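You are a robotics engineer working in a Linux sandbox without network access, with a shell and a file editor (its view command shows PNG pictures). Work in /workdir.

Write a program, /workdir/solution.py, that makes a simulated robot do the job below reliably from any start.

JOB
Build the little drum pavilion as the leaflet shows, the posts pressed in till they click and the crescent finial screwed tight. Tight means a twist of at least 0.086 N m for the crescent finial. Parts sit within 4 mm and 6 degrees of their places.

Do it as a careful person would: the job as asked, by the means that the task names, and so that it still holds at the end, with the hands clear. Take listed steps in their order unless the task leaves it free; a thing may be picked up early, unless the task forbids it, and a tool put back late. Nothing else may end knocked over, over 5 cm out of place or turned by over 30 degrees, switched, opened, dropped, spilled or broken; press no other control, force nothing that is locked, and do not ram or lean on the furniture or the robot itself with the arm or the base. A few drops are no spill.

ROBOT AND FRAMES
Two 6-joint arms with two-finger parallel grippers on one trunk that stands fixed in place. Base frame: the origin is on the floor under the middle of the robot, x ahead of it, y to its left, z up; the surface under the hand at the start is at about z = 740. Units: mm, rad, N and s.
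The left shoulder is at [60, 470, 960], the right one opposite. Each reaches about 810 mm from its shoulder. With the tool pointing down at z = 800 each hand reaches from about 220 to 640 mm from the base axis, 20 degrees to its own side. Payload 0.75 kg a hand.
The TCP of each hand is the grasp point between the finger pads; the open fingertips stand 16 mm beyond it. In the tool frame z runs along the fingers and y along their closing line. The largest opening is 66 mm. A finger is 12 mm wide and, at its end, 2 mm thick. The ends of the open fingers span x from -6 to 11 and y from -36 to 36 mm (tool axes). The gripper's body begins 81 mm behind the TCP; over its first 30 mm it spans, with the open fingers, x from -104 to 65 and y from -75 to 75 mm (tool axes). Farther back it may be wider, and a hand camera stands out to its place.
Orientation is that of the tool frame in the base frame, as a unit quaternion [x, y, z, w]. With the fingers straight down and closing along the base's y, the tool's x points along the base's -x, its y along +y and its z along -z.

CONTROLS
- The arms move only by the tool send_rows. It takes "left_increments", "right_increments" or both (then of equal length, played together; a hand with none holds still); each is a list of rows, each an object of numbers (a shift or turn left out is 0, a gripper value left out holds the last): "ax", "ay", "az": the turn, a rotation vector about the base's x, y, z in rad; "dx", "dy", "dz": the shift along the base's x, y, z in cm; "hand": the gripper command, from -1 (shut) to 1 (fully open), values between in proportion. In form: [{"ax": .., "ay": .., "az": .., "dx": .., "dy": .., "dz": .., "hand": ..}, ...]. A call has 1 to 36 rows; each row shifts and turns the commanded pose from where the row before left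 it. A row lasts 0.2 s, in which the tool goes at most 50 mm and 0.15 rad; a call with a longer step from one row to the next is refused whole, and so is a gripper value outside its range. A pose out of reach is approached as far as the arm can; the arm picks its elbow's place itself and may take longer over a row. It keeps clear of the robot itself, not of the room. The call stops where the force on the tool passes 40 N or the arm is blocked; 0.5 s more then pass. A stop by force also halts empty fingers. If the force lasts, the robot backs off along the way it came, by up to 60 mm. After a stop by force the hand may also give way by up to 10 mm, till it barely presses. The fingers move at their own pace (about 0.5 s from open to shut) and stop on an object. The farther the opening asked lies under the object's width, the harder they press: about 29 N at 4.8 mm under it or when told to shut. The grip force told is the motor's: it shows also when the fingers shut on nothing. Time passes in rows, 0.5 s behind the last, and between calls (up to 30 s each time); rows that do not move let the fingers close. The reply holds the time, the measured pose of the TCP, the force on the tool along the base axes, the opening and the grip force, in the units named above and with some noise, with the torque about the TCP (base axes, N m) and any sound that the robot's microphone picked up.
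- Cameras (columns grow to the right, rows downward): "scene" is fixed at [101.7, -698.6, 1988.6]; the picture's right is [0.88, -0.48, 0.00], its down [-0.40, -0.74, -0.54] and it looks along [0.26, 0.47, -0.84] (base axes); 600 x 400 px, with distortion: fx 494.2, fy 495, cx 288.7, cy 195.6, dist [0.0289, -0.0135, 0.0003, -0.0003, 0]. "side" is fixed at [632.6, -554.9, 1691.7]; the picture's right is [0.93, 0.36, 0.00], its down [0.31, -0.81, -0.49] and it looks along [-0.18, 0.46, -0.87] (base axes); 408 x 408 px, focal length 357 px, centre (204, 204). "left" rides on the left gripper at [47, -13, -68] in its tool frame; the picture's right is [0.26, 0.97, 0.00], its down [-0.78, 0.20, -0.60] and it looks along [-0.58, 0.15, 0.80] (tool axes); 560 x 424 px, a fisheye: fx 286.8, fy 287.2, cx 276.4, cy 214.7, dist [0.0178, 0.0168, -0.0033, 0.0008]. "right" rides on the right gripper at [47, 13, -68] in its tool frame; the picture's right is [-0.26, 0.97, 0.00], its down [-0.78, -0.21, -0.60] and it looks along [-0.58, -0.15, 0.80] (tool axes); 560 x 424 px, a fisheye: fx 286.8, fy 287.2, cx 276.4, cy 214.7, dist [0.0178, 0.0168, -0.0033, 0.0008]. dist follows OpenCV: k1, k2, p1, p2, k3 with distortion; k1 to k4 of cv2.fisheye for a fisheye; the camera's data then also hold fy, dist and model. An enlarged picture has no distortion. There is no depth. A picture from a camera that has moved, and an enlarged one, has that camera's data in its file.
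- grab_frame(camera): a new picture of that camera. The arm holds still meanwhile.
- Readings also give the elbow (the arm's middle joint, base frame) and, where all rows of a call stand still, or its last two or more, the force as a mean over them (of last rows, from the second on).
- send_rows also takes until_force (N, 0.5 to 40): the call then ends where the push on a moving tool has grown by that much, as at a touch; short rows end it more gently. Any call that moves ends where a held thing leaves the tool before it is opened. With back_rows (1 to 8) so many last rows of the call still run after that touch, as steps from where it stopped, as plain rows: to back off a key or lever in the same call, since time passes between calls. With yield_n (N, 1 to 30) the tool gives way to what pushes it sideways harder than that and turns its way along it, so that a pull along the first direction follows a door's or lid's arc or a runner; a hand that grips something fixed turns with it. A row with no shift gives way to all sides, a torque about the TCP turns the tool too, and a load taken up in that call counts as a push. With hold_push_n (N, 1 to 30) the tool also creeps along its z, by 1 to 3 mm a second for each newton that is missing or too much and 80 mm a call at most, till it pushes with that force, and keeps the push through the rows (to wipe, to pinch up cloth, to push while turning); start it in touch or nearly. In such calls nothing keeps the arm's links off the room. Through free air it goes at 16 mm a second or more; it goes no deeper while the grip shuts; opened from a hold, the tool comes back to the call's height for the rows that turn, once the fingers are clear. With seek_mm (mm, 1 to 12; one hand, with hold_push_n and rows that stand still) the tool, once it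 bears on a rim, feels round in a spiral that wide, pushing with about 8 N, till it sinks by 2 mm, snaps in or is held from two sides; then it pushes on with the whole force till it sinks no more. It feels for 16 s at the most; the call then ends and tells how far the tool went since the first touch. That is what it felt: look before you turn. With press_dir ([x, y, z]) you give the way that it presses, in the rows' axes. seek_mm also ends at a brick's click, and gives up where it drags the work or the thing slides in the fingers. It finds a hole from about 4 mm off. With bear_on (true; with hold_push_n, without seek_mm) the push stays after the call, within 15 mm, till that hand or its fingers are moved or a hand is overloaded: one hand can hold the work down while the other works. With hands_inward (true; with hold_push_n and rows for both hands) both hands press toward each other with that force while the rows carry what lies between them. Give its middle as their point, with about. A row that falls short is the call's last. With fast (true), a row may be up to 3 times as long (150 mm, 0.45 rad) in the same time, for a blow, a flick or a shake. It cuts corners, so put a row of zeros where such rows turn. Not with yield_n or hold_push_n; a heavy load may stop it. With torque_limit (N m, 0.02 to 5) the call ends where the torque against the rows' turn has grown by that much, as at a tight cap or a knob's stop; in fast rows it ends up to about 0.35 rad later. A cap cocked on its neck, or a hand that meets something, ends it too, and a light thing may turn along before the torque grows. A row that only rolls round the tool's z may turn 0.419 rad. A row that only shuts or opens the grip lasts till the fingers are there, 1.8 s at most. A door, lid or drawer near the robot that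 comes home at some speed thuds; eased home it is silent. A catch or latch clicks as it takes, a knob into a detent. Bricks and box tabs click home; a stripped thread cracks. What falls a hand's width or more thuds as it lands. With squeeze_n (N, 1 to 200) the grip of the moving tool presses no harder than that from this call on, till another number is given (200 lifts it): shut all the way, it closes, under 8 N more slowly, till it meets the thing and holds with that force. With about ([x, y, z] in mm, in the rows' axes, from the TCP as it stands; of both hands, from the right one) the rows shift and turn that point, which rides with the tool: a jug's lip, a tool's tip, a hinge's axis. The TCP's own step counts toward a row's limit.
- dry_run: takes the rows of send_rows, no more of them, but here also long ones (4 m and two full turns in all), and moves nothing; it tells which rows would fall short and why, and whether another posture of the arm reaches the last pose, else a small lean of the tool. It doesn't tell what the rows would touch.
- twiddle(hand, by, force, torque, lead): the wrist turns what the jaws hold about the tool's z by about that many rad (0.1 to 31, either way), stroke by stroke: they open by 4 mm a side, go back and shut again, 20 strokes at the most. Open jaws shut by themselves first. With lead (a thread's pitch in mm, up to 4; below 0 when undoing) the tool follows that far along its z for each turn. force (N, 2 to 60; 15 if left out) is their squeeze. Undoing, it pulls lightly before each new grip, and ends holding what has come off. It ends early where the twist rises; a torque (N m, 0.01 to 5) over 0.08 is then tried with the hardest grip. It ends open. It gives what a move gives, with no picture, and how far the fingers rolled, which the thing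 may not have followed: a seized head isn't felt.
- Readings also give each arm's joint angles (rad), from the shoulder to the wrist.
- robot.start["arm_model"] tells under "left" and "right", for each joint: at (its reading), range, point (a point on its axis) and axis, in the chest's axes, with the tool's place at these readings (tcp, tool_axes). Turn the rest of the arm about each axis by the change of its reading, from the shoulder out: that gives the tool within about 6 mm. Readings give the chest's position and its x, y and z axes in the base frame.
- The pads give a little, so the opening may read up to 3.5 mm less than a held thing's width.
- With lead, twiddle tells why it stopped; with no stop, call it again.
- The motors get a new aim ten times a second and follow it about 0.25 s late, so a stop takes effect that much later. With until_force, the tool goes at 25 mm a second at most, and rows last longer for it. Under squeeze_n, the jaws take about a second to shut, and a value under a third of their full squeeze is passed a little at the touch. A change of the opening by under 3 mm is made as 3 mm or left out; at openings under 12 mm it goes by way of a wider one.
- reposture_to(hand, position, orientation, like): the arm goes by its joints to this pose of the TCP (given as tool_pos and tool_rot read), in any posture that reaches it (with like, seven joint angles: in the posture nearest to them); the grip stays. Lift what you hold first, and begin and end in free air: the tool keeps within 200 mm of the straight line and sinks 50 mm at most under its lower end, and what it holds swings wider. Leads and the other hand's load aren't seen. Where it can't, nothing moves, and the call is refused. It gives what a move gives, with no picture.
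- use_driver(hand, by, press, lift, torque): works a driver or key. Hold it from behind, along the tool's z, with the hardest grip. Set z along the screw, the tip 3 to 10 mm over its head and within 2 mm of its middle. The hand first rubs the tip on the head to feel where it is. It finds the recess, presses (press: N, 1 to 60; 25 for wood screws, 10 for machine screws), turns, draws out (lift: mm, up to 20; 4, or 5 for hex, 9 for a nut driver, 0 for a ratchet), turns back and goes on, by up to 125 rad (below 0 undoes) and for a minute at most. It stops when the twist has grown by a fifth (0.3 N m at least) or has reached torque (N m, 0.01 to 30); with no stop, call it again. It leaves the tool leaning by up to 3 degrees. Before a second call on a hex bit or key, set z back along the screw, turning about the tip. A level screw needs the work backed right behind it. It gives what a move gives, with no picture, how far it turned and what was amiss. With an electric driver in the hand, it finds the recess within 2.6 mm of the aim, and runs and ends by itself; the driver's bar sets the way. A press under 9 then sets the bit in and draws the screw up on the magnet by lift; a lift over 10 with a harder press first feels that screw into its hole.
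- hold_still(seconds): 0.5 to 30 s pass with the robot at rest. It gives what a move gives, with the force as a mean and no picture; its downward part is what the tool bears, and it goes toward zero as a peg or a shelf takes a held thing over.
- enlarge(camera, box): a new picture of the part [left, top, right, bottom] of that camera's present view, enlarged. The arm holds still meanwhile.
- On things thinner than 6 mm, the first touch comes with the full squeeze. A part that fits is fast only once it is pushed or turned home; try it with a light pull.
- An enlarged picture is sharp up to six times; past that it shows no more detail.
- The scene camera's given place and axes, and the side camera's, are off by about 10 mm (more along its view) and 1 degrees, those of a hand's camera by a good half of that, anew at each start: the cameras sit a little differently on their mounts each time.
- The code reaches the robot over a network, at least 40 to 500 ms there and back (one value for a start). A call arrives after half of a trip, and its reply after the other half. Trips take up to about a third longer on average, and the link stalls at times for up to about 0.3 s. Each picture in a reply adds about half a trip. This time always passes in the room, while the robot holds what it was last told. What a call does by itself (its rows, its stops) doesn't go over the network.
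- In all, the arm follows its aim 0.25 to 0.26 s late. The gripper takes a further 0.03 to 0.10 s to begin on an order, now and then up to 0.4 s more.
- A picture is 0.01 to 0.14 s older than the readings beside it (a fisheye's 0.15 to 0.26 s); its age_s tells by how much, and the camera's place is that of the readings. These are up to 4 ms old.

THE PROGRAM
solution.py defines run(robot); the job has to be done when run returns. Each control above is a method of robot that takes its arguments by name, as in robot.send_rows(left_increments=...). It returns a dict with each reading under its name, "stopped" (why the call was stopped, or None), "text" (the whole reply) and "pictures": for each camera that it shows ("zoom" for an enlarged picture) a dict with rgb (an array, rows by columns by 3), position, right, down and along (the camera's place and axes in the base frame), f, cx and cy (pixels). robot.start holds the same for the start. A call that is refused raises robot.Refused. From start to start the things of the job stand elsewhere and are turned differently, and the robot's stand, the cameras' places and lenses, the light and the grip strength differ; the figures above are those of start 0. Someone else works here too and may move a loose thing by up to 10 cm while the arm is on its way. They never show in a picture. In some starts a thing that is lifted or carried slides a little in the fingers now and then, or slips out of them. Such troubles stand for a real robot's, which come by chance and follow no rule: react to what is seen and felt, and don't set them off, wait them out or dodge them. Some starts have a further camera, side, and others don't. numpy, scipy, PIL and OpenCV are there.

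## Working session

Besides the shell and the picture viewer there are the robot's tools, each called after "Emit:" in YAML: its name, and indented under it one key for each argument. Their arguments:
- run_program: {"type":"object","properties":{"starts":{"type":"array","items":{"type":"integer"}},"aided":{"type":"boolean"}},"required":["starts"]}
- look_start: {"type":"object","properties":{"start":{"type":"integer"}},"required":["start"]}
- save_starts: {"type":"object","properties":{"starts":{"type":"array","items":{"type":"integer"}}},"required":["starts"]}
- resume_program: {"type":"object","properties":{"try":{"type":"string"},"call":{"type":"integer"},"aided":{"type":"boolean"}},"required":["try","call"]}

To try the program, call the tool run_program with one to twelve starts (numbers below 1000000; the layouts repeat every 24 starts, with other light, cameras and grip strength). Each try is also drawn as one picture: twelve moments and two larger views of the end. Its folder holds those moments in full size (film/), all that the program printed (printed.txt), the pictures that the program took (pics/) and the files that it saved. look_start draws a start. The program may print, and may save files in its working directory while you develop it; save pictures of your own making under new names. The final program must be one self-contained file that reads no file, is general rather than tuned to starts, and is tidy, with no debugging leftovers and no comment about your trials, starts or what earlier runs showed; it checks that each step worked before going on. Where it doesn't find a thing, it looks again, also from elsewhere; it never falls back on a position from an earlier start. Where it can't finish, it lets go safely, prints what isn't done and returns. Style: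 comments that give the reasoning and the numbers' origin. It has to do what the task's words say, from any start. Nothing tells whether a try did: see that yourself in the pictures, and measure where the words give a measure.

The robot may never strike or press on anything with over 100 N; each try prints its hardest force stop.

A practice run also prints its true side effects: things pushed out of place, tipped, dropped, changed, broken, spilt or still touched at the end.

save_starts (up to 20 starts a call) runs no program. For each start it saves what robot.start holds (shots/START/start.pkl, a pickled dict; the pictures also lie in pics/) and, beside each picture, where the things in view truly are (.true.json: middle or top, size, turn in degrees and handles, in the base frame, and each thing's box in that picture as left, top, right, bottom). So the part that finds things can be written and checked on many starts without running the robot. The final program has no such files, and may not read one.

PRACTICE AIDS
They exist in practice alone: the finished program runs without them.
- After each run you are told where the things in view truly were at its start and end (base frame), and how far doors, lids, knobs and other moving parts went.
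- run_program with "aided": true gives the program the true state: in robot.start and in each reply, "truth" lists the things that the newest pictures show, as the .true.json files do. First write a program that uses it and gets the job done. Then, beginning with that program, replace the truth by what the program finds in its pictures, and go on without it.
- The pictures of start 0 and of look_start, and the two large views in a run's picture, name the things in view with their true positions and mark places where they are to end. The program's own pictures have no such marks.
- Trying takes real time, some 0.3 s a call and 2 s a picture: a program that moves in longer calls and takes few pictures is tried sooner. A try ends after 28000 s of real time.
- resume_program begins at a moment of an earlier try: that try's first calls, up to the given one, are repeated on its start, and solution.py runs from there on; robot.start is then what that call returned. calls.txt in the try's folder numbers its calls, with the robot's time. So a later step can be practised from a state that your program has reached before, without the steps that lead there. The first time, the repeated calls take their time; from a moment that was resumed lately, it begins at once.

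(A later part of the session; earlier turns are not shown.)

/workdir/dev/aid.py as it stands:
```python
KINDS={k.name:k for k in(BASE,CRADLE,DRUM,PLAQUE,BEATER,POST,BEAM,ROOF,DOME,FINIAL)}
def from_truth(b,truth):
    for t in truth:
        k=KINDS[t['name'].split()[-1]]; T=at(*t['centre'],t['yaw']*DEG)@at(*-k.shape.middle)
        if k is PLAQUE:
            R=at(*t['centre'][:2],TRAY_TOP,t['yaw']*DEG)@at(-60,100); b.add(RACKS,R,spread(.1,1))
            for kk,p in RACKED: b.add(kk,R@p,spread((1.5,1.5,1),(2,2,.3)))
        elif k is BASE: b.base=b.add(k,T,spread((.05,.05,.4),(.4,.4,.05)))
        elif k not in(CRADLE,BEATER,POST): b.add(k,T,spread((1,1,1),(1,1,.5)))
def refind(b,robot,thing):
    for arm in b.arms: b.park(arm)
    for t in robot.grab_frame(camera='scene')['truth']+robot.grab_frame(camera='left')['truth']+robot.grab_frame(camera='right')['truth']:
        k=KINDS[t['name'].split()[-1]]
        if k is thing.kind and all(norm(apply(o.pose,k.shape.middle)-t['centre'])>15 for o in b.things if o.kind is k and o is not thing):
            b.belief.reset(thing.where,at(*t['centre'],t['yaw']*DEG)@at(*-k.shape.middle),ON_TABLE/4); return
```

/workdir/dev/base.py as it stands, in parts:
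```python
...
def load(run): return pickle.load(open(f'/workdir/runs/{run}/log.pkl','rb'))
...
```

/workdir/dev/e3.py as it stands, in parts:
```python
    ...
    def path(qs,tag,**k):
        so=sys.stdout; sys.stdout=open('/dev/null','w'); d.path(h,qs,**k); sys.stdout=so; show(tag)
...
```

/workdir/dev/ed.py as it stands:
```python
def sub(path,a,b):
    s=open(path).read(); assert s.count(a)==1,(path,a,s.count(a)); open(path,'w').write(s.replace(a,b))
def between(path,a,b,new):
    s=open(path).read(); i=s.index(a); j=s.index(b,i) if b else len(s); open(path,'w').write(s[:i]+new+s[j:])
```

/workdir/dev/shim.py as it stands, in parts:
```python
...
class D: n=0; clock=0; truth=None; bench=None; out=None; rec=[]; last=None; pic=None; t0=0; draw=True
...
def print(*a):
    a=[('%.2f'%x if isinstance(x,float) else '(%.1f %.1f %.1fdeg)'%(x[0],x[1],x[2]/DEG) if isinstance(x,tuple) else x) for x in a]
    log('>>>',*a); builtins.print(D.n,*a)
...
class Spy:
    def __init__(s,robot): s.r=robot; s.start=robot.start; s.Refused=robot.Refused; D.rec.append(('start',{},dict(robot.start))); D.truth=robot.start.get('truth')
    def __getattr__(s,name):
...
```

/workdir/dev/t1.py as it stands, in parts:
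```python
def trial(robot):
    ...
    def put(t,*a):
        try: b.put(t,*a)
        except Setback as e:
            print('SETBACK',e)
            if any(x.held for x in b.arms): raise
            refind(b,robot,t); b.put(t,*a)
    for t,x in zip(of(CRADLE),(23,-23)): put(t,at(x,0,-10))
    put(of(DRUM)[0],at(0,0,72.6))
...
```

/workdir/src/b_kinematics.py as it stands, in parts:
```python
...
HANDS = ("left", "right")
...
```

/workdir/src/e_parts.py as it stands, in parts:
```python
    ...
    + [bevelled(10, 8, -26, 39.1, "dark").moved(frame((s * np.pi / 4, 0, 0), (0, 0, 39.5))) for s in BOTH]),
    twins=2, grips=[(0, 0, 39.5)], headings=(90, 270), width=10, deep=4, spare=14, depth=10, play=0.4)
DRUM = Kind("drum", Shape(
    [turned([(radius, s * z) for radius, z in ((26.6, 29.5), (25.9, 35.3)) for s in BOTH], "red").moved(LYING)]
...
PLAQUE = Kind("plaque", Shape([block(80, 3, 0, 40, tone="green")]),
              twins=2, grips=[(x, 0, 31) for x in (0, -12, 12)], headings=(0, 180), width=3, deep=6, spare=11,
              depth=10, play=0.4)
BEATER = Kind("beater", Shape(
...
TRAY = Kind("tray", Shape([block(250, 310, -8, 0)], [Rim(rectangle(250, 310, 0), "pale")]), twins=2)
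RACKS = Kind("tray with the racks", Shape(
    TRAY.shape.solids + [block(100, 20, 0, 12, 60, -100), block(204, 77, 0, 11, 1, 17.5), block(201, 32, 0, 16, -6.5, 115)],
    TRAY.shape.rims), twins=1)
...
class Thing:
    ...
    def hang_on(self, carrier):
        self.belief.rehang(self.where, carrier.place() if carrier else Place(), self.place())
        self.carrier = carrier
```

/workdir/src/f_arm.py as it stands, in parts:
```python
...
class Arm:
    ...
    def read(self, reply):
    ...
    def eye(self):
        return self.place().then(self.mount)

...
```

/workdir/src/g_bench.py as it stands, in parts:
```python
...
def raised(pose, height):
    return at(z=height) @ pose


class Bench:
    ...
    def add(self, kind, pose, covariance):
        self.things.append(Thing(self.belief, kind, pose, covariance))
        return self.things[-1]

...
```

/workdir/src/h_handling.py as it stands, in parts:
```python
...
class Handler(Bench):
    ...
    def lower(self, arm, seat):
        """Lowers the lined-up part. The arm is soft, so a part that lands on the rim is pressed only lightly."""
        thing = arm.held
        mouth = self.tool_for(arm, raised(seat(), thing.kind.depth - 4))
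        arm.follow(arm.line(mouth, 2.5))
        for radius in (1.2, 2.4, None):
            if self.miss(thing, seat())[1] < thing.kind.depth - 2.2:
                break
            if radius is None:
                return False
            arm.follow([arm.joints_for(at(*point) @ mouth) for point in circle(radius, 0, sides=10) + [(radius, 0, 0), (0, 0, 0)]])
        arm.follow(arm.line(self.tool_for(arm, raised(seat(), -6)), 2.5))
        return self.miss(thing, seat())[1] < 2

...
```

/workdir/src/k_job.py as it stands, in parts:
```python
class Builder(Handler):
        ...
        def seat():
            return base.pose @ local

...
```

Emit:
run_program:
  starts: [8,9,15]
  aided: true

```text
start 8: the program ran to its end; ended at 189 s after 117 calls; force stops 0; side effects: none; picture: runs/012_start8/film.png
truly, at the start (base frame, mm): drum stand base middle [390.0, -5.0, 753.0], turned -18.0 degrees; drum cradle middle [465.0, 387.0, 783.0], turned -89.0 degrees; drum cradle middle [466.0, 327.0, 783.0], turned -89.0 degrees; little drum middle [316.0, 403.0, 774.0], turned 23.0 degrees; front plaque middle [351.0, 239.0, 768.0], turned -89.0 degrees; drum beater middle [468.0, 262.0, 785.0], turned -89.0 degrees; drum beater middle [469.0, 212.0, 785.0], turned -89.0 degrees; roof beam middle [303.0, -277.0, 754.0], turned -89.0 degrees; roof beam middle [355.0, -276.0, 754.0], turned -89.0 degrees; little roof middle [518.0, -273.0, 794.0], turned -89.0 degrees; little dome middle [418.0, -236.0, 761.0], turned 6.0 degrees; dark post middle [562.0, 394.0, 819.0], turned -89.0 degrees; dark post middle [564.0, 339.0, 819.0], turned -89.0 degrees; dark post middle [565.0, 284.0, 819.0], turned -89.0 degrees; dark post middle [566.0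, 229.0, 819.0], turned -89.0 degrees; crescent finial middle [404.0, -297.0, 765.0], turned 45.0 degrees
truly, at the end (base frame, mm): drum stand base middle [354.0, 0.0, 753.0], turned -90.0 degrees; drum cradle middle [354.0, 23.0, 787.0], turned -89.0 degrees; drum cradle middle [355.0, -23.0, 787.0], turned -90.0 degrees; little drum middle [355.0, -1.0, 835.0], turned -89.0 degrees; front plaque middle [351.0, 239.0, 768.0], turned -89.0 degrees; drum beater middle [468.0, 262.0, 785.0], turned -89.0 degrees; drum beater middle [469.0, 212.0, 785.0], turned -89.0 degrees; roof beam middle [303.0, -277.0, 754.0], turned -89.0 degrees; roof beam middle [355.0, -276.0, 754.0], turned -89.0 degrees; little roof middle [518.0, -273.0, 794.0], turned -89.0 degrees; little dome middle [418.0, -236.0, 761.0], turned 6.0 degrees; dark post middle [562.0, 394.0, 819.0], turned -89.0 degrees; dark post middle [564.0, 339.0, 819.0], turned -89.0 degrees; dark post middle [565.0, 284.0, 819.0], turned -89.0 degrees; dark post middle [566.0, 229.0, 819.0], turned -89.0 degrees; crescent finial middle [404.0, -297.0, 765.0], turned 45.0 degrees
28 base [ -0.0  -0.0 -89.6 353.4  -0.0 766.0]
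50 cradle lowered True (1.0 -3.4 0.2deg)
55 cradle left (0.5 -4.3 0.2deg)
77 cradle lowered True (0.4 -3.7 0.2deg)
82 cradle left (0.2 -3.7 0.1deg)
107 drum lowered True (1.9 -2.5 1.0deg)
112 drum left (1.1 -2.5 1.1deg)
112 SETBACK no grip for the plaque
117 : | File "solution.py", line 1284, in run | File "solution.py", line 1328, in trial | File "solution.py", line 1325, in put | File "solution.py", line 1194, in put | File "solution.py", line 1075, in pick | File "solution.py", line 1070, in choose_grip | <run_path>.Setback: no grip for the plaque |

start 9: the program ran to its end; ended at 128 s after 89 calls; force stops 0; side effects: bedug drum is still touched; picture: runs/012_start9/film.png
truly, at the start (base frame, mm): drum stand base middle [488.0, -42.0, 753.0], turned -91.0 degrees; drum cradle middle [530.0, 340.0, 783.0], turned -87.0 degrees; drum cradle middle [533.0, 280.0, 783.0], turned -87.0 degrees; little drum middle [419.0, 309.0, 774.0], turned -87.0 degrees; front plaque middle [420.0, 189.0, 768.0], turned -87.0 degrees; drum beater middle [536.0, 215.0, 785.0], turned -87.0 degrees; drum beater middle [539.0, 165.0, 785.0], turned -87.0 degrees; roof beam middle [355.0, -251.0, 754.0], turned 94.0 degrees; roof beam middle [404.0, -335.0, 754.0], turned -88.0 degrees; little roof middle [567.0, -331.0, 794.0], turned -88.0 degrees; little dome middle [449.0, -220.0, 761.0], turned -47.0 degrees; dark post middle [627.0, 350.0, 819.0], turned -87.0 degrees; dark post middle [630.0, 295.0, 819.0], turned -87.0 degrees; dark post middle [633.0, 240.0, 819.0], turned -87.0 degrees; dark post middle [635.0, 185.0, 819.0], turned -87.0 degrees; crescent finial middle [458.0, -348.0, 765.0], turned -13.0 degrees
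truly, at the end (base frame, mm): drum stand base middle [420.0, -42.0, 753.0], turned -92.0 degrees; drum cradle middle [421.0, -19.0, 787.0], turned -91.0 degrees; drum cradle middle [419.0, -65.0, 787.0], turned -91.0 degrees; little drum middle [421.0, 308.0, 775.0], turned -86.0 degrees; front plaque middle [420.0, 189.0, 768.0], turned -87.0 degrees; drum beater middle [536.0, 215.0, 785.0], turned -87.0 degrees; drum beater middle [539.0, 165.0, 785.0], turned -87.0 degrees; roof beam middle [355.0, -251.0, 754.0], turned 94.0 degrees; roof beam middle [404.0, -335.0, 754.0], turned -88.0 degrees; little roof middle [567.0, -331.0, 794.0], turned -88.0 degrees; little dome middle [449.0, -220.0, 761.0], turned -47.0 degrees; dark post middle [627.0, 350.0, 819.0], turned -87.0 degrees; dark post middle [630.0, 295.0, 819.0], turned -87.0 degrees; dark post middle [633.0, 240.0, 819.0], turned -87.0 degrees; dark post middle [635.0, 185.0, 819.0], turned -87.0 degrees; crescent finial middle [458.0, -348.0, 765.0], turned -13.0 degrees
28 base [  0.0  -0.0 -92.0 420.5 -43.2 766.0]
52 cradle lowered True (0.8 -3.4 0.1deg)
57 cradle left (0.5 -3.2 0.2deg)
76 cradle lowered True (0.7 -3.6 0.2deg)
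81 cradle left (1.4 -3.7 0.4deg)
89 SETBACK the left arm was stopped: stopped in row 7 (left hand): the held thing left the tool; the commanded pose is now the measured one
89 , line 1327, in trial | File "solution.py", line 1321, in put | File "solution.py", line 1194, in put | File "solution.py", line 1090, in pick | File "solution.py", line 830, in follow | File "solution.py", line 811, in send | e held thing left the tool; the commanded pose is now the measured one |

start 15: the program ran to its end; ended at 118 s after 90 calls; force stops 0; side effects: bedug drum on the floor; picture: runs/012_start15/film.png
truly, at the start (base frame, mm): drum stand base middle [447.0, 15.0, 753.0], turned -90.0 degrees; drum cradle middle [500.0, 383.0, 783.0], turned -87.0 degrees; drum cradle middle [503.0, 323.0, 783.0], turned -87.0 degrees; little drum middle [329.0, 368.0, 774.0], turned 111.0 degrees; front plaque middle [390.0, 232.0, 768.0], turned -87.0 degrees; drum beater middle [506.0, 258.0, 785.0], turned -87.0 degrees; drum beater middle [509.0, 208.0, 785.0], turned -87.0 degrees; roof beam middle [343.0, -287.0, 754.0], turned -89.0 degrees; roof beam middle [395.0, -286.0, 754.0], turned -89.0 degrees; little roof middle [558.0, -282.0, 794.0], turned -89.0 degrees; little dome middle [447.0, -235.0, 761.0], turned -89.0 degrees; dark post middle [597.0, 393.0, 819.0], turned -87.0 degrees; dark post middle [600.0, 338.0, 819.0], turned -87.0 degrees; dark post middle [603.0, 283.0, 819.0], turned -87.0 degrees; dark post middle [606.0, 228.0, 819.0], turned -87.0 degrees; crescent finial middle [455.0, -290.0, 765.0], turned -65.0 degrees
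truly, at the end (base frame, mm): drum stand base middle [387.0, 32.0, 753.0], turned -88.0 degrees; drum cradle middle [386.0, 55.0, 787.0], turned -88.0 degrees; drum cradle middle [388.0, 9.0, 787.0], turned -88.0 degrees; little drum middle [-24.0, 386.0, 27.0], turned -108.0 degrees; front plaque middle [390.0, 232.0, 768.0], turned -87.0 degrees; drum beater middle [506.0, 258.0, 785.0], turned -87.0 degrees; drum beater middle [509.0, 208.0, 785.0], turned -87.0 degrees; roof beam middle [343.0, -287.0, 754.0], turned -89.0 degrees; roof beam middle [395.0, -286.0, 754.0], turned -89.0 degrees; little roof middle [558.0, -282.0, 794.0], turned -89.0 degrees; little dome middle [447.0, -235.0, 761.0], turned -89.0 degrees; dark post middle [597.0, 393.0, 819.0], turned -87.0 degrees; dark post middle [600.0, 338.0, 819.0], turned -87.0 degrees; dark post middle [603.0, 283.0, 819.0], turned -87.0 degrees; dark post middle [606.0, 228.0, 819.0], turned -87.0 degrees; crescent finial middle [455.0, -290.0, 765.0], turned -65.0 degrees
28 base [  0.0   0.0 -88.4 386.9  30.6 766.0]
51 cradle lowered True (1.0 -3.5 0.1deg)
56 cradle left (0.2 -3.6 0.1deg)
78 cradle lowered True (0.5 -3.4 0.1deg)
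83 cradle left (0.2 -3.3 0.1deg)
85 SETBACK the drum isn't where it was
90 t): | File "solution.py", line 1284, in run | File "solution.py", line 1327, in trial | File "solution.py", line 1325, in put | File "solution.py", line 1194, in put | File "solution.py", line 1075, in pick | File "solution.py", line 1070, in choose_grip | <run_path>.Setback: no grip for the drum |
```

```bash
cd /workdir && cat > dev/tr.py <<'E'
import pickle,sys,glob
rec=pickle.load(open(glob.glob('runs/'+sys.argv[1])[0]+'/rec.pkl','rb')); last=None; clock=0
for i,(n,k,r) in enumerate(rec):
    if isinstance(r,str): continue
    clock=r.get('clock',clock)
    c=[(t['centre'],t['yaw'],t['tilt']) for t in r.get('truth') or () if sys.argv[2] in t['name']]
    if r.get('pictures') and c and c!=last: print(i,clock,c); last=c
E
python3 dev/tr.py 012_start15 'little drum'; python3 dev/tr.py 012_start9 'little drum'; sed -n '/^#82/,$p' runs/012_start9/out.txt | grep -v "^    err" | head -12 | cut -c1-220
```

```text
0 0.0 [([329.0, 368.0, 774.0], 111.0, 0)]
70 92.3 [([-24.0, 386.0, 27.0], -108.0, 178)]
0 0.0 [([419.0, 309.0, 774.0], -87.0, 0)]
#82 t119 l go/pick 22 p [418.6 330.3 823.4] F [ 1.4 -1.4  2.8] M [-0.02, 0.12, -0.1] o 66.0 0.0  
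  v83 l drum ok 0.79/132/1.0 0.78/131/0.9 d [ 0.2  0.3  0.1 -0.8  0.1  1.3] true[419 309 774] y-87 T0 err[ 0.0 -0.0  0.4]
#84 t121 l pick/put 4 p [419.6 321.8 803.8] F [0.6 0.6 2.8] M [-0.02, 0.15, -0.09] o 66.0 0.1  
  v85 l drum ok 0.82/139/0.7 0.82/140/0.5 d [ 0.1 -0.1 -0.0 -0.2 -0.3  0.5] true[419 309 774] y-87 T0 err[-0.0  0.0  0.4]
#86 t123 l pick/put 5 p [420.2 313.2 783.4] F [-3.6  0.8  2.4] M [-0.03, 0.12, -0.13] o 66.0 0.0  
  v87 l drum ok 0.79/129/0.6 0.77/126/0.3 d [-0.2 -0.1 -0.1 -0.2 -0.4 -0.0] true[419 309 774] y-87 T0 err[-0.1  0.0  0.4]
#88 t125 l set_opening/pick 1 p [421.3 312.6 783.5] F [-3.4  1.1  2.9] M [-0.1, 0.02, 0.03] o 51.9 33.1  
#89 t128 l pick/put 7 p [424.4 306.8 821.4] F [2.0 0.6 1.5] M [-0.01, 0.1, -0.06] o 0.0 25.4 stopped in row 7 (left hand): the held thing left the tool; the commanded pose is now the measured one ['stopped in row 7 (left
>>> SETBACK the left arm was stopped: stopped in row 7 (left hand): the held thing left the tool; the commanded pose is now the measured one
Traceback (most recent call last):
  File "solution.py", line 1284, in run
    try: (globals().get('trial') or _run)(Spy(robot))
```

View /workdir/runs/012_start15/film.png

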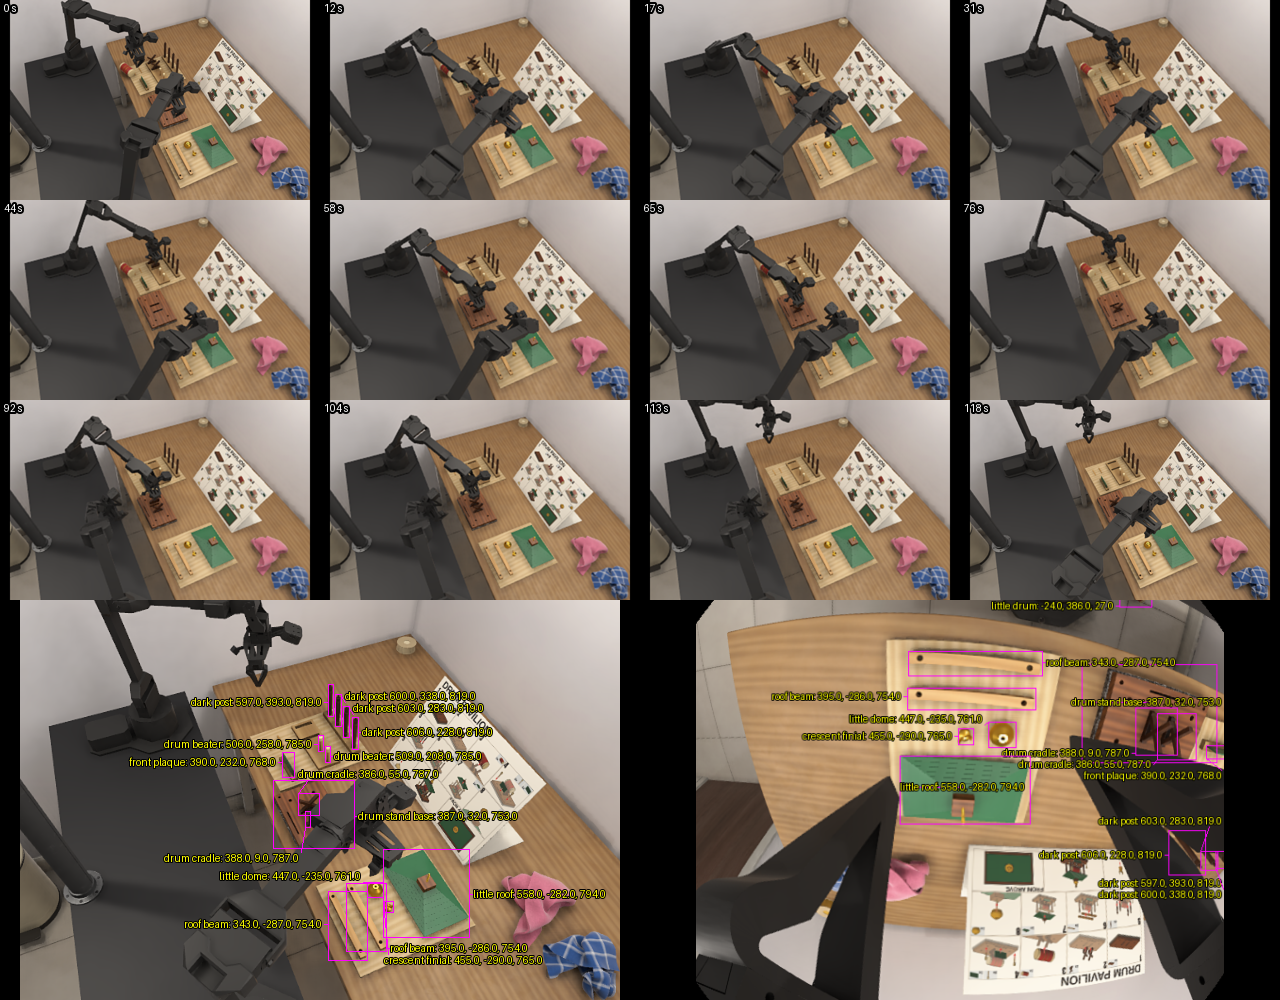

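```bash
cd /workdir && sed -n '/^#5[67]/,/^#71/p' runs/012_start15/out.txt | grep  "^#" | cut -c1-120; python3 - <<'E'
import pickle,numpy as np
rec=pickle.load(open('runs/012_start15/rec.pkl','rb'))
for i,(n,k,r) in enumerate(rec):
    if r.get('pictures') and 50<i<72: print(i,[(t['centre']) for t in r.get('truth') or () if 'little drum' in t['name']],end=' ')
    if n=='send_rows' and 'left_increments' in k:
        if 56<i<70 and len(k['left_increments'])>10:
            P=p+np.cumsum([[10*x['dx'],10*x['dy'],10*x['dz']] for x in k['left_increments']],0); print(i,P[::2].astype(int).tolist())
        p=np.array(r['left_tool_pos'])
E
ls runs/012_start15/film; python3 - <<'E'
import cv2,glob,numpy as np
f=sorted(glob.glob('/workdir/runs/012_start15/film/*'))
im=[cv2.imread(x) for x in f]; print(im[0].shape)
s=im[0].shape[1]/300
cv2.imwrite('/workdir/tmp/a.png',np.hstack([cv2.resize(im[k][int(45*s):int(105*s),int(95*s):int(155*s)],(300,300),interpolation=cv2.INTER_CUBIC) for k in (0,4,7,8)]))
E
```

```text
#57 t70 l go/pick 18 p [493.9 381.2 846.3] F [0.8 0.8 3.8] M [-0.02, 0.15, 0.0] o 23.9 0.0  
#59 t72 l pick/put 4 p [498.3 380.9 822.9] F [-4.2  2.0  1.6] M [-0.01, 0.18, 0.04] o 23.9 0.1  
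#61 t73 l pick/put 4 p [502.2 380.7 802.7] F [-3.3  0.4  2.9] M [0.05, 0.16, 0.03] o 23.9 0.0  
#63 t75 l pick/put 3 p [502.2 380.8 802.9] F [ 4.2 -1.7 -2.7] M [-0.07, -0.14, 0.03] o 23.9 0.1  
#65 t76 l pick/put 3 p [501.6 380.3 802.0] F [ 5.4 -1.2 -2.4] M [0.09, 0.15, -0.03] o 23.9 0.1  
#66 t77 l set_opening/pick 1 p [501.6 380.8 802.1] F [ 4.7 -0.2 -0.6] M [-0.04, -0.17, 0.05] o 9.0 33.0  
#67 t80 l pick/put 8 p [500.7 381.0 824.2] F [ 0.3  0.3 -5.1] M [-0.01, -0.18, -0.04] o 9.0 32.8  ['heard: thud']
#68 t87 r go/stand_by 30 p [194.5  40.2 853.7] F [-0.3  0.0  2.9] M [0.01, 0.07, -0.03] o 66.0 0.1  
#69 t92 l go/put 20 p [383.0  47.4 841.5] F [ 0.1 -0.4  3.1] M [0.08, 0.15, 0.04] o 8.8 33.3  
#72 t95 l line_up/put 6 p [383.1  47.2 823.2] F [ 0.6 -1.4  2.7] M [0.16, 0.1, 0.01] o 8.8 33.2  
#75 t97 l lower/put 6 p [382.7  47.4 814.9] F [ 0.4 -1.0  2.2] M [0.14, 0.09, 0.0] o 8.8 33.5  
#76 t99 l lower/put 6 p [383.5  46.8 806.2] F [-0.9  1.0  7.8] M [0.22, 0.16, 0.12] o 8.8 33.3  
#79 t101 l relax/let_go 2 p [383.4  47.2 806.4] F [-1.5  1.3  0.1] M [-0.11, -0.18, -0.05] o 8.8 33.0  
#80 t102 l set_opening/let_go 1 p [383.4  47.1 806.5] F [ 1.0 -2.6 -0.5] M [0.13, 0.04, 0.01] o 23.9 0.0  
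#81 t104 l let_go/put 9 p [374.6  47.7 847.8] F [ 0.2  0.3 -3.8] M [-0.14, -0.12, -0.07] o 23.9 0.1  
#84 t109 l go/pick 16 p [329.1 362.6 825.7] F [ 0.4 -0.4  2.8] M [0.09, 0.15, -0.04] o 66.0 0.0  
#86 t113 l go/park 13 p [ 349.4  296.4 1069.5] F [ 1.0  0.6 -3.2] M [-0.1, -0.18, 0.01] o 66.0 0.0  
#87 t117 r go/park 18 p [ 351.1 -297.6 1070.3] F [5.4 3.4 1.8] M [0.01, -0.23, 0.02] o 66.0 0.2  
51 [[329.0, 368.0, 774.0]] 55 [[329.0, 368.0, 774.0]] 56 [[329.0, 368.0, 774.0]] 57 [[377, 0, 858], [404, 34, 871], [444, 89, 871], [474, 150, 871], [494, 215, 869], [503, 282, 867], [501, 350, 864], [493, 388, 832], [493, 388, 821]]
58 [[329.0, 368.0, 774.0]] 60 [[329.0, 368.0, 774.0]] 62 [[329.0, 368.0, 774.0]] 64 [[329.0, 368.0, 774.0]] 69 [[502, 380, 835], [501, 381, 893], [498, 345, 915], [492, 276, 916], [474, 209, 917], [447, 145, 917], [410, 87, 916], [377, 47, 894], [377, 47, 836], [376, 48, 825]]
70 [[-24.0, 386.0, 27.0]] 71 [[-24.0, 386.0, 27.0]] 00_0s.png
01_12s.png
02_17s.png
03_31s.png
04_44s.png
05_58s.png
06_65s.png
07_76s.png
08_92s.png
09_104s.png
10_113s.png
11_118s.png
(400, 640, 3)
```

View /workdir/tmp/a.png

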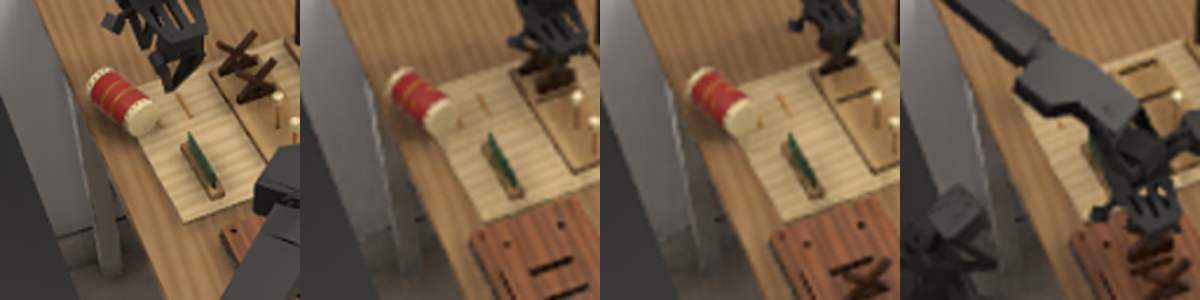

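```bash
cd /workdir && python3 - <<'E'
exec(open('dev/ed.py').read())
e='src/e_parts.py'; h='src/h_handling.py'
sub(e,'spare=14, depth=10, play=0.4)\nDRUM','spare=14, depth=14, play=0.4)\nDRUM')
sub(e,'''grips=[(x, 0, 31) for x in (0, -12, 12)], headings=(0, 180), width=3, deep=6, spare=11,
              depth=10''','''grips=[(x, 0, 34) for x in (0, -15, 15, -30, 30)], headings=(0, 180), width=3, deep=5, spare=9,
              depth=14''')
sub(e,'spare=14, depth=10, play=0.4)\nPOST','spare=14, depth=14, play=0.4)\nPOST')
sub(h,'raised(seat(), -6)','raised(seat(), -2)')
open('dev/aid.py','a').write('''
def checkpoint(b,name):
    U=b.belief.unknowns
    pickle.dump(dict(v=[u.value for u in U],c=b.belief.covariance,arms=[{k:getattr(a,k) for k in('trim','sense','command','aim','q','opening')} for a in b.arms],
      lens=[{k:v for k,v in D.lens[a.hand].items() if k!='rgb'} for a in b.arms],
      things=[(t.kind.name,None if t.carrier is None else 'base' if t.carrier is b.base else b.arms.index(t.carrier)) for t in b.things]),open('ck_%s_%d.pkl'%(name,D.n),'wb'))
def restore(robot,path):
    s=pickle.load(open(path,'rb')); robot.start=dict(robot.start,pictures={h:dict(l,rgb=np.zeros((424,560,3),np.uint8)) for h,l in zip(HANDS,s['lens'])})
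    D.lens=robot.start['pictures']; D.n=int(path[:-4].split('_')[-1]); b=Builder(robot)
    for n,c in s['things']:
        t=b.add({**KINDS,RACKS.name:RACKS,TRAY.name:TRAY}[n],np.eye(4),np.eye(6))
        if n=='base': b.base=t
    for t,(n,c) in zip(b.things,s['things']):
        t.carrier=None if c is None else b.base if c=='base' else b.arms[c]
        if c in(0,1): b.arms[c].held=t
    for u,v in zip(b.belief.unknowns,s['v']): u.value=v
    b.belief.covariance=s['c']
    for a,d in zip(b.arms,s['arms']): a.__dict__.update(d)
    return b
''')
sub('dev/shim.py',"D.truth=robot.start.get('truth')","D.truth=robot.start.get('truth'); D.lens=robot.start.get('pictures')")
s=open('dev/t1.py').read().replace(',-10))',',-14))').replace('72.6','69.5').replace("refind(b,robot,t); b.put(t,*a)","refind(b,robot,t); b.put(t,*a)\n        checkpoint(b,t.kind.name)")
s=s.replace("if any(x.held for x in b.arms): raise","""for x in b.arms:
                if x.held and x.opening<1: t.hang_on(None); x.held=None
            if any(x.held for x in b.arms): raise""")
open('dev/t1.py','w').write(s)
E
./mk.sh shim aid t1
```

```text
(no output)
```

Emit:
run_program:
  starts: [8,9,2]
  aided: true

```text
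start 8: the program ran to its end; ended at 727 s after 423 calls; force stops 0; side effects: none; picture: runs/013_start8/film.png
truly, at the start (base frame, mm): drum stand base middle [390.0, -5.0, 753.0], turned -18.0 degrees; drum cradle middle [465.0, 387.0, 783.0], turned -89.0 degrees; drum cradle middle [466.0, 327.0, 783.0], turned -89.0 degrees; little drum middle [316.0, 403.0, 774.0], turned 23.0 degrees; front plaque middle [351.0, 239.0, 768.0], turned -89.0 degrees; drum beater middle [468.0, 262.0, 785.0], turned -89.0 degrees; drum beater middle [469.0, 212.0, 785.0], turned -89.0 degrees; roof beam middle [303.0, -277.0, 754.0], turned -89.0 degrees; roof beam middle [355.0, -276.0, 754.0], turned -89.0 degrees; little roof middle [518.0, -273.0, 794.0], turned -89.0 degrees; little dome middle [418.0, -236.0, 761.0], turned 6.0 degrees; dark post middle [562.0, 394.0, 819.0], turned -89.0 degrees; dark post middle [564.0, 339.0, 819.0], turned -89.0 degrees; dark post middle [565.0, 284.0, 819.0], turned -89.0 degrees; dark post middle [566.0, 229.0, 819.0], turned -89.0 degrees; crescent finial middle [404.0, -297.0, 765.0], turned 45.0 degrees
truly, at the end (base frame, mm): drum stand base middle [347.0, -21.0, 753.0], turned -89.0 degrees; drum cradle middle [353.0, 2.0, 792.0], turned -89.0 degrees; drum cradle middle [354.0, -43.0, 793.0], turned -89.0 degrees; little drum middle [365.0, -3.0, 839.0], turned -89.0 degrees; front plaque middle [288.0, -22.0, 772.0], turned -89.0 degrees; drum beater middle [290.0, 80.0, 789.0], turned -104.0 degrees; drum beater middle [285.0, -116.0, 789.0], turned -134.0 degrees; roof beam middle [303.0, -277.0, 754.0], turned -89.0 degrees; roof beam middle [355.0, -276.0, 754.0], turned -89.0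 degrees; little roof middle [518.0, -273.0, 794.0], turned -89.0 degrees; little dome middle [418.0, -236.0, 761.0], turned 6.0 degrees; dark post middle [310.0, 54.0, 821.0], turned -147.0 degrees; dark post middle [382.0, 55.0, 821.0], turned -131.0 degrees; dark post middle [312.0, -96.0, 821.0], turned -162.0 degrees; dark post middle [384.0, -95.0, 821.0], turned -149.0 degrees; crescent finial middle [404.0, -297.0, 765.0], turned 45.0 degrees
28 base [ -0.0   0.0 -90.9 357.2  -3.2 766.0]
50 cradle lowered True (0.8 0.6 0.1deg)
55 cradle left (0.9 -0.3 0.1deg)
78 cradle lowered True (0.5 0.2 0.1deg)
83 cradle left (0.7 0.6 0.1deg)
106 drum lowered False (0.4 0.7 0.6deg)
111 drum left (1.3 0.8 1.6deg)
133 plaque lowered True (0.2 0.5 0.3deg)
138 plaque left (0.1 -0.6 0.0deg)
160 beater lowered True (1.2 0.3 0.2deg)
165 beater left (0.8 0.5 4.3deg)
190 beater lowered True (0.7 0.7 0.5deg)
195 beater left (0.9 0.4 4.2deg)
221 post lowered True (0.8 1.3 0.4deg)
228 post pressed 30 (1.4 -23.9 0.3deg)
233 post left (0.9 -19.3 0.1deg)
264 post lowered False (2.0 13.7 0.5deg)
274 post lowered False (2.0 1.8 0.0deg)
278 SETBACK the left arm was stopped: stopped in row 3 (left hand): the held thing left the tool; the commanded pose is now the measured one
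311 post lowered True (4.0 -0.6 0.5deg)
318 post pressed 30 (0.2 -5.0 0.8deg)
323 post left (2.8 -11.2 3.6deg)
355 post lowered True (0.2 0.9 1.4deg)
362 post pressed 30 (29.3 -33.3 4.2deg)
367 post left (20.6 -33.4 12.7deg)
402 post lowered True (1.1 1.4 0.1deg)
409 post pressed 30 (10.1 -16.8 2.0deg)
414 post left (16.8 -28.0 11.9deg)
416 SETBACK the beam isn't where it was
423 red: |  | Traceback (most recent call last): | File "solution.py", line 1284, in run | File "solution.py", line 1353, in trial | File "solution.py", line 1346, in put | File "solution.py", line 1194, in put | File "solution.py", line 1079, in pick | <run_path>.Setback: the beam isn't where it was |

start 9: the program ran to its end; ended at 21 s after 22 calls; force stops 0; side effects: none; picture: runs/013_start9/film.png
truly, at the start (base frame, mm): drum stand base middle [488.0, -42.0, 753.0], turned -91.0 degrees; drum cradle middle [530.0, 340.0, 783.0], turned -87.0 degrees; drum cradle middle [533.0, 280.0, 783.0], turned -87.0 degrees; little drum middle [419.0, 309.0, 774.0], turned -87.0 degrees; front plaque middle [420.0, 189.0, 768.0], turned -87.0 degrees; drum beater middle [536.0, 215.0, 785.0], turned -87.0 degrees; drum beater middle [539.0, 165.0, 785.0], turned -87.0 degrees; roof beam middle [355.0, -251.0, 754.0], turned 94.0 degrees; roof beam middle [404.0, -335.0, 754.0], turned -88.0 degrees; little roof middle [567.0, -331.0, 794.0], turned -88.0 degrees; little dome middle [449.0, -220.0, 761.0], turned -47.0 degrees; dark post middle [627.0, 350.0, 819.0], turned -87.0 degrees; dark post middle [630.0, 295.0, 819.0], turned -87.0 degrees; dark post middle [633.0, 240.0, 819.0], turned -87.0 degrees; dark post middle [635.0, 185.0, 819.0], turned -87.0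 degrees; crescent finial middle [458.0, -348.0, 765.0], turned -13.0 degrees
truly, at the end (base frame, mm): drum stand base middle [573.0, -30.0, 753.0], turned -89.0 degrees; drum cradle middle [530.0, 340.0, 783.0], turned -87.0 degrees; drum cradle middle [533.0, 280.0, 783.0], turned -87.0 degrees; little drum middle [419.0, 309.0, 774.0], turned -87.0 degrees; front plaque middle [420.0, 189.0, 768.0], turned -87.0 degrees; drum beater middle [536.0, 215.0, 785.0], turned -87.0 degrees; drum beater middle [539.0, 165.0, 785.0], turned -87.0 degrees; roof beam middle [355.0, -251.0, 754.0], turned 94.0 degrees; roof beam middle [404.0, -335.0, 754.0], turned -88.0 degrees; little roof middle [567.0, -331.0, 794.0], turned -88.0 degrees; little dome middle [449.0, -220.0, 761.0], turned -47.0 degrees; dark post middle [627.0, 350.0, 819.0], turned -87.0 degrees; dark post middle [630.0, 295.0, 819.0], turned -87.0 degrees; dark post middle [633.0, 240.0, 819.0], turned -87.0 degrees; dark post middle [635.0, 185.0, 819.0], turned -87.0 degrees; crescent finial middle [458.0, -348.0, 765.0], turned -13.0 degrees
17 the base isn't where it was
22 Traceback (most recent call last): | File "solution.py", line 1284, in run | File "solution.py", line 1337, in trial | File "solution.py", line 1171, in drag_base | ValueError: min() iterable argument is empty |

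start 2: the program ran to its end; ended at 403 s after 255 calls; force stops 0; side effects: bedug post3 is still touched; picture: runs/013_start2/film.png
truly, at the start (base frame, mm): drum stand base middle [443.0, 46.0, 753.0], turned -11.0 degrees; drum cradle middle [485.0, 380.0, 783.0], turned -94.0 degrees; drum cradle middle [481.0, 320.0, 783.0], turned -94.0 degrees; little drum middle [371.0, 362.0, 774.0], turned -94.0 degrees; front plaque middle [359.0, 243.0, 768.0], turned -94.0 degrees; drum beater middle [477.0, 255.0, 785.0], turned -94.0 degrees; drum beater middle [474.0, 205.0, 785.0], turned -94.0 degrees; roof beam middle [353.0, -217.0, 754.0], turned -107.0 degrees; roof beam middle [399.0, -249.0, 754.0], turned -94.0 degrees; little roof middle [562.0, -260.0, 794.0], turned -94.0 degrees; little dome middle [455.0, -202.0, 761.0], turned -94.0 degrees; dark post middle [583.0, 379.0, 819.0], turned -94.0 degrees; dark post middle [579.0, 324.0, 819.0], turned -94.0 degrees; dark post middle [576.0, 269.0, 819.0], turned -94.0 degrees; dark post middle [572.0, 214.0, 819.0], turned -94.0 degrees; crescent finial middle [448.0, -302.0, 765.0], turned 86.0 degrees
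truly, at the end (base frame, mm): drum stand base middle [357.0, 43.0, 754.0], turned -94.0 degrees; drum cradle middle [358.0, 67.0, 788.0], turned -94.0 degrees; drum cradle middle [355.0, 20.0, 789.0], turned -94.0 degrees; little drum middle [356.0, 44.0, 836.0], turned -94.0 degrees; front plaque middle [297.0, 47.0, 773.0], turned -94.0 degrees; drum beater middle [308.0, 148.0, 789.0], turned -124.0 degrees; drum beater middle [293.0, -54.0, 791.0], turned -139.0 degrees; roof beam middle [353.0, -217.0, 754.0], turned -107.0 degrees; roof beam middle [399.0, -249.0, 754.0], turned -94.0 degrees; little roof middle [562.0, -260.0, 794.0], turned -94.0 degrees; little dome middle [455.0, -202.0, 761.0], turned -94.0 degrees; dark post middle [584.0, 381.0, 819.0], turned -94.0 degrees; dark post middle [580.0, 326.0, 819.0], turned -94.0 degrees; dark post middle [576.0, 272.0, 819.0], turned -94.0 degrees; dark post middle [387.0, -34.0, 823.0], turned -170.0 degrees; crescent finial middle [448.0, -302.0, 765.0], turned 86.0 degrees
28 base [  0.0   0.0 -88.1 364.3  61.1 766.0]
50 cradle lowered True (0.3 0.5 0.9deg)
55 cradle left (0.9 0.3 0.1deg)
77 cradle lowered True (1.3 0.6 0.1deg)
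82 cradle left (1.2 0.6 0.2deg)
107 drum lowered True (1.7 0.5 0.3deg)
112 drum left (1.4 1.1 1.0deg)
131 plaque lowered True (1.3 0.3 0.1deg)
136 plaque left (1.0 -0.1 4.2deg)
158 beater lowered True (0.6 0.1 0.1deg)
163 beater left (0.9 -0.2 7.7deg)
185 beater lowered True (0.3 0.2 0.6deg)
190 beater left (0.6 -0.3 6.5deg)
214 post lowered True (1.7 1.7 0.1deg)
219 SETBACK the left arm was stopped: stopped in row 3 (left hand): the held thing left the tool; the commanded pose is now the measured one
255 d: |  | Traceback (most recent call last): | File "solution.py", line 1284, in run | File "solution.py", line 1352, in trial | File "solution.py", line 1346, in put | File "solution.py", line 1204, in put | File "solution.py", line 1126, in line_up | <run_path>.Setback: the post can't be lined up |
```

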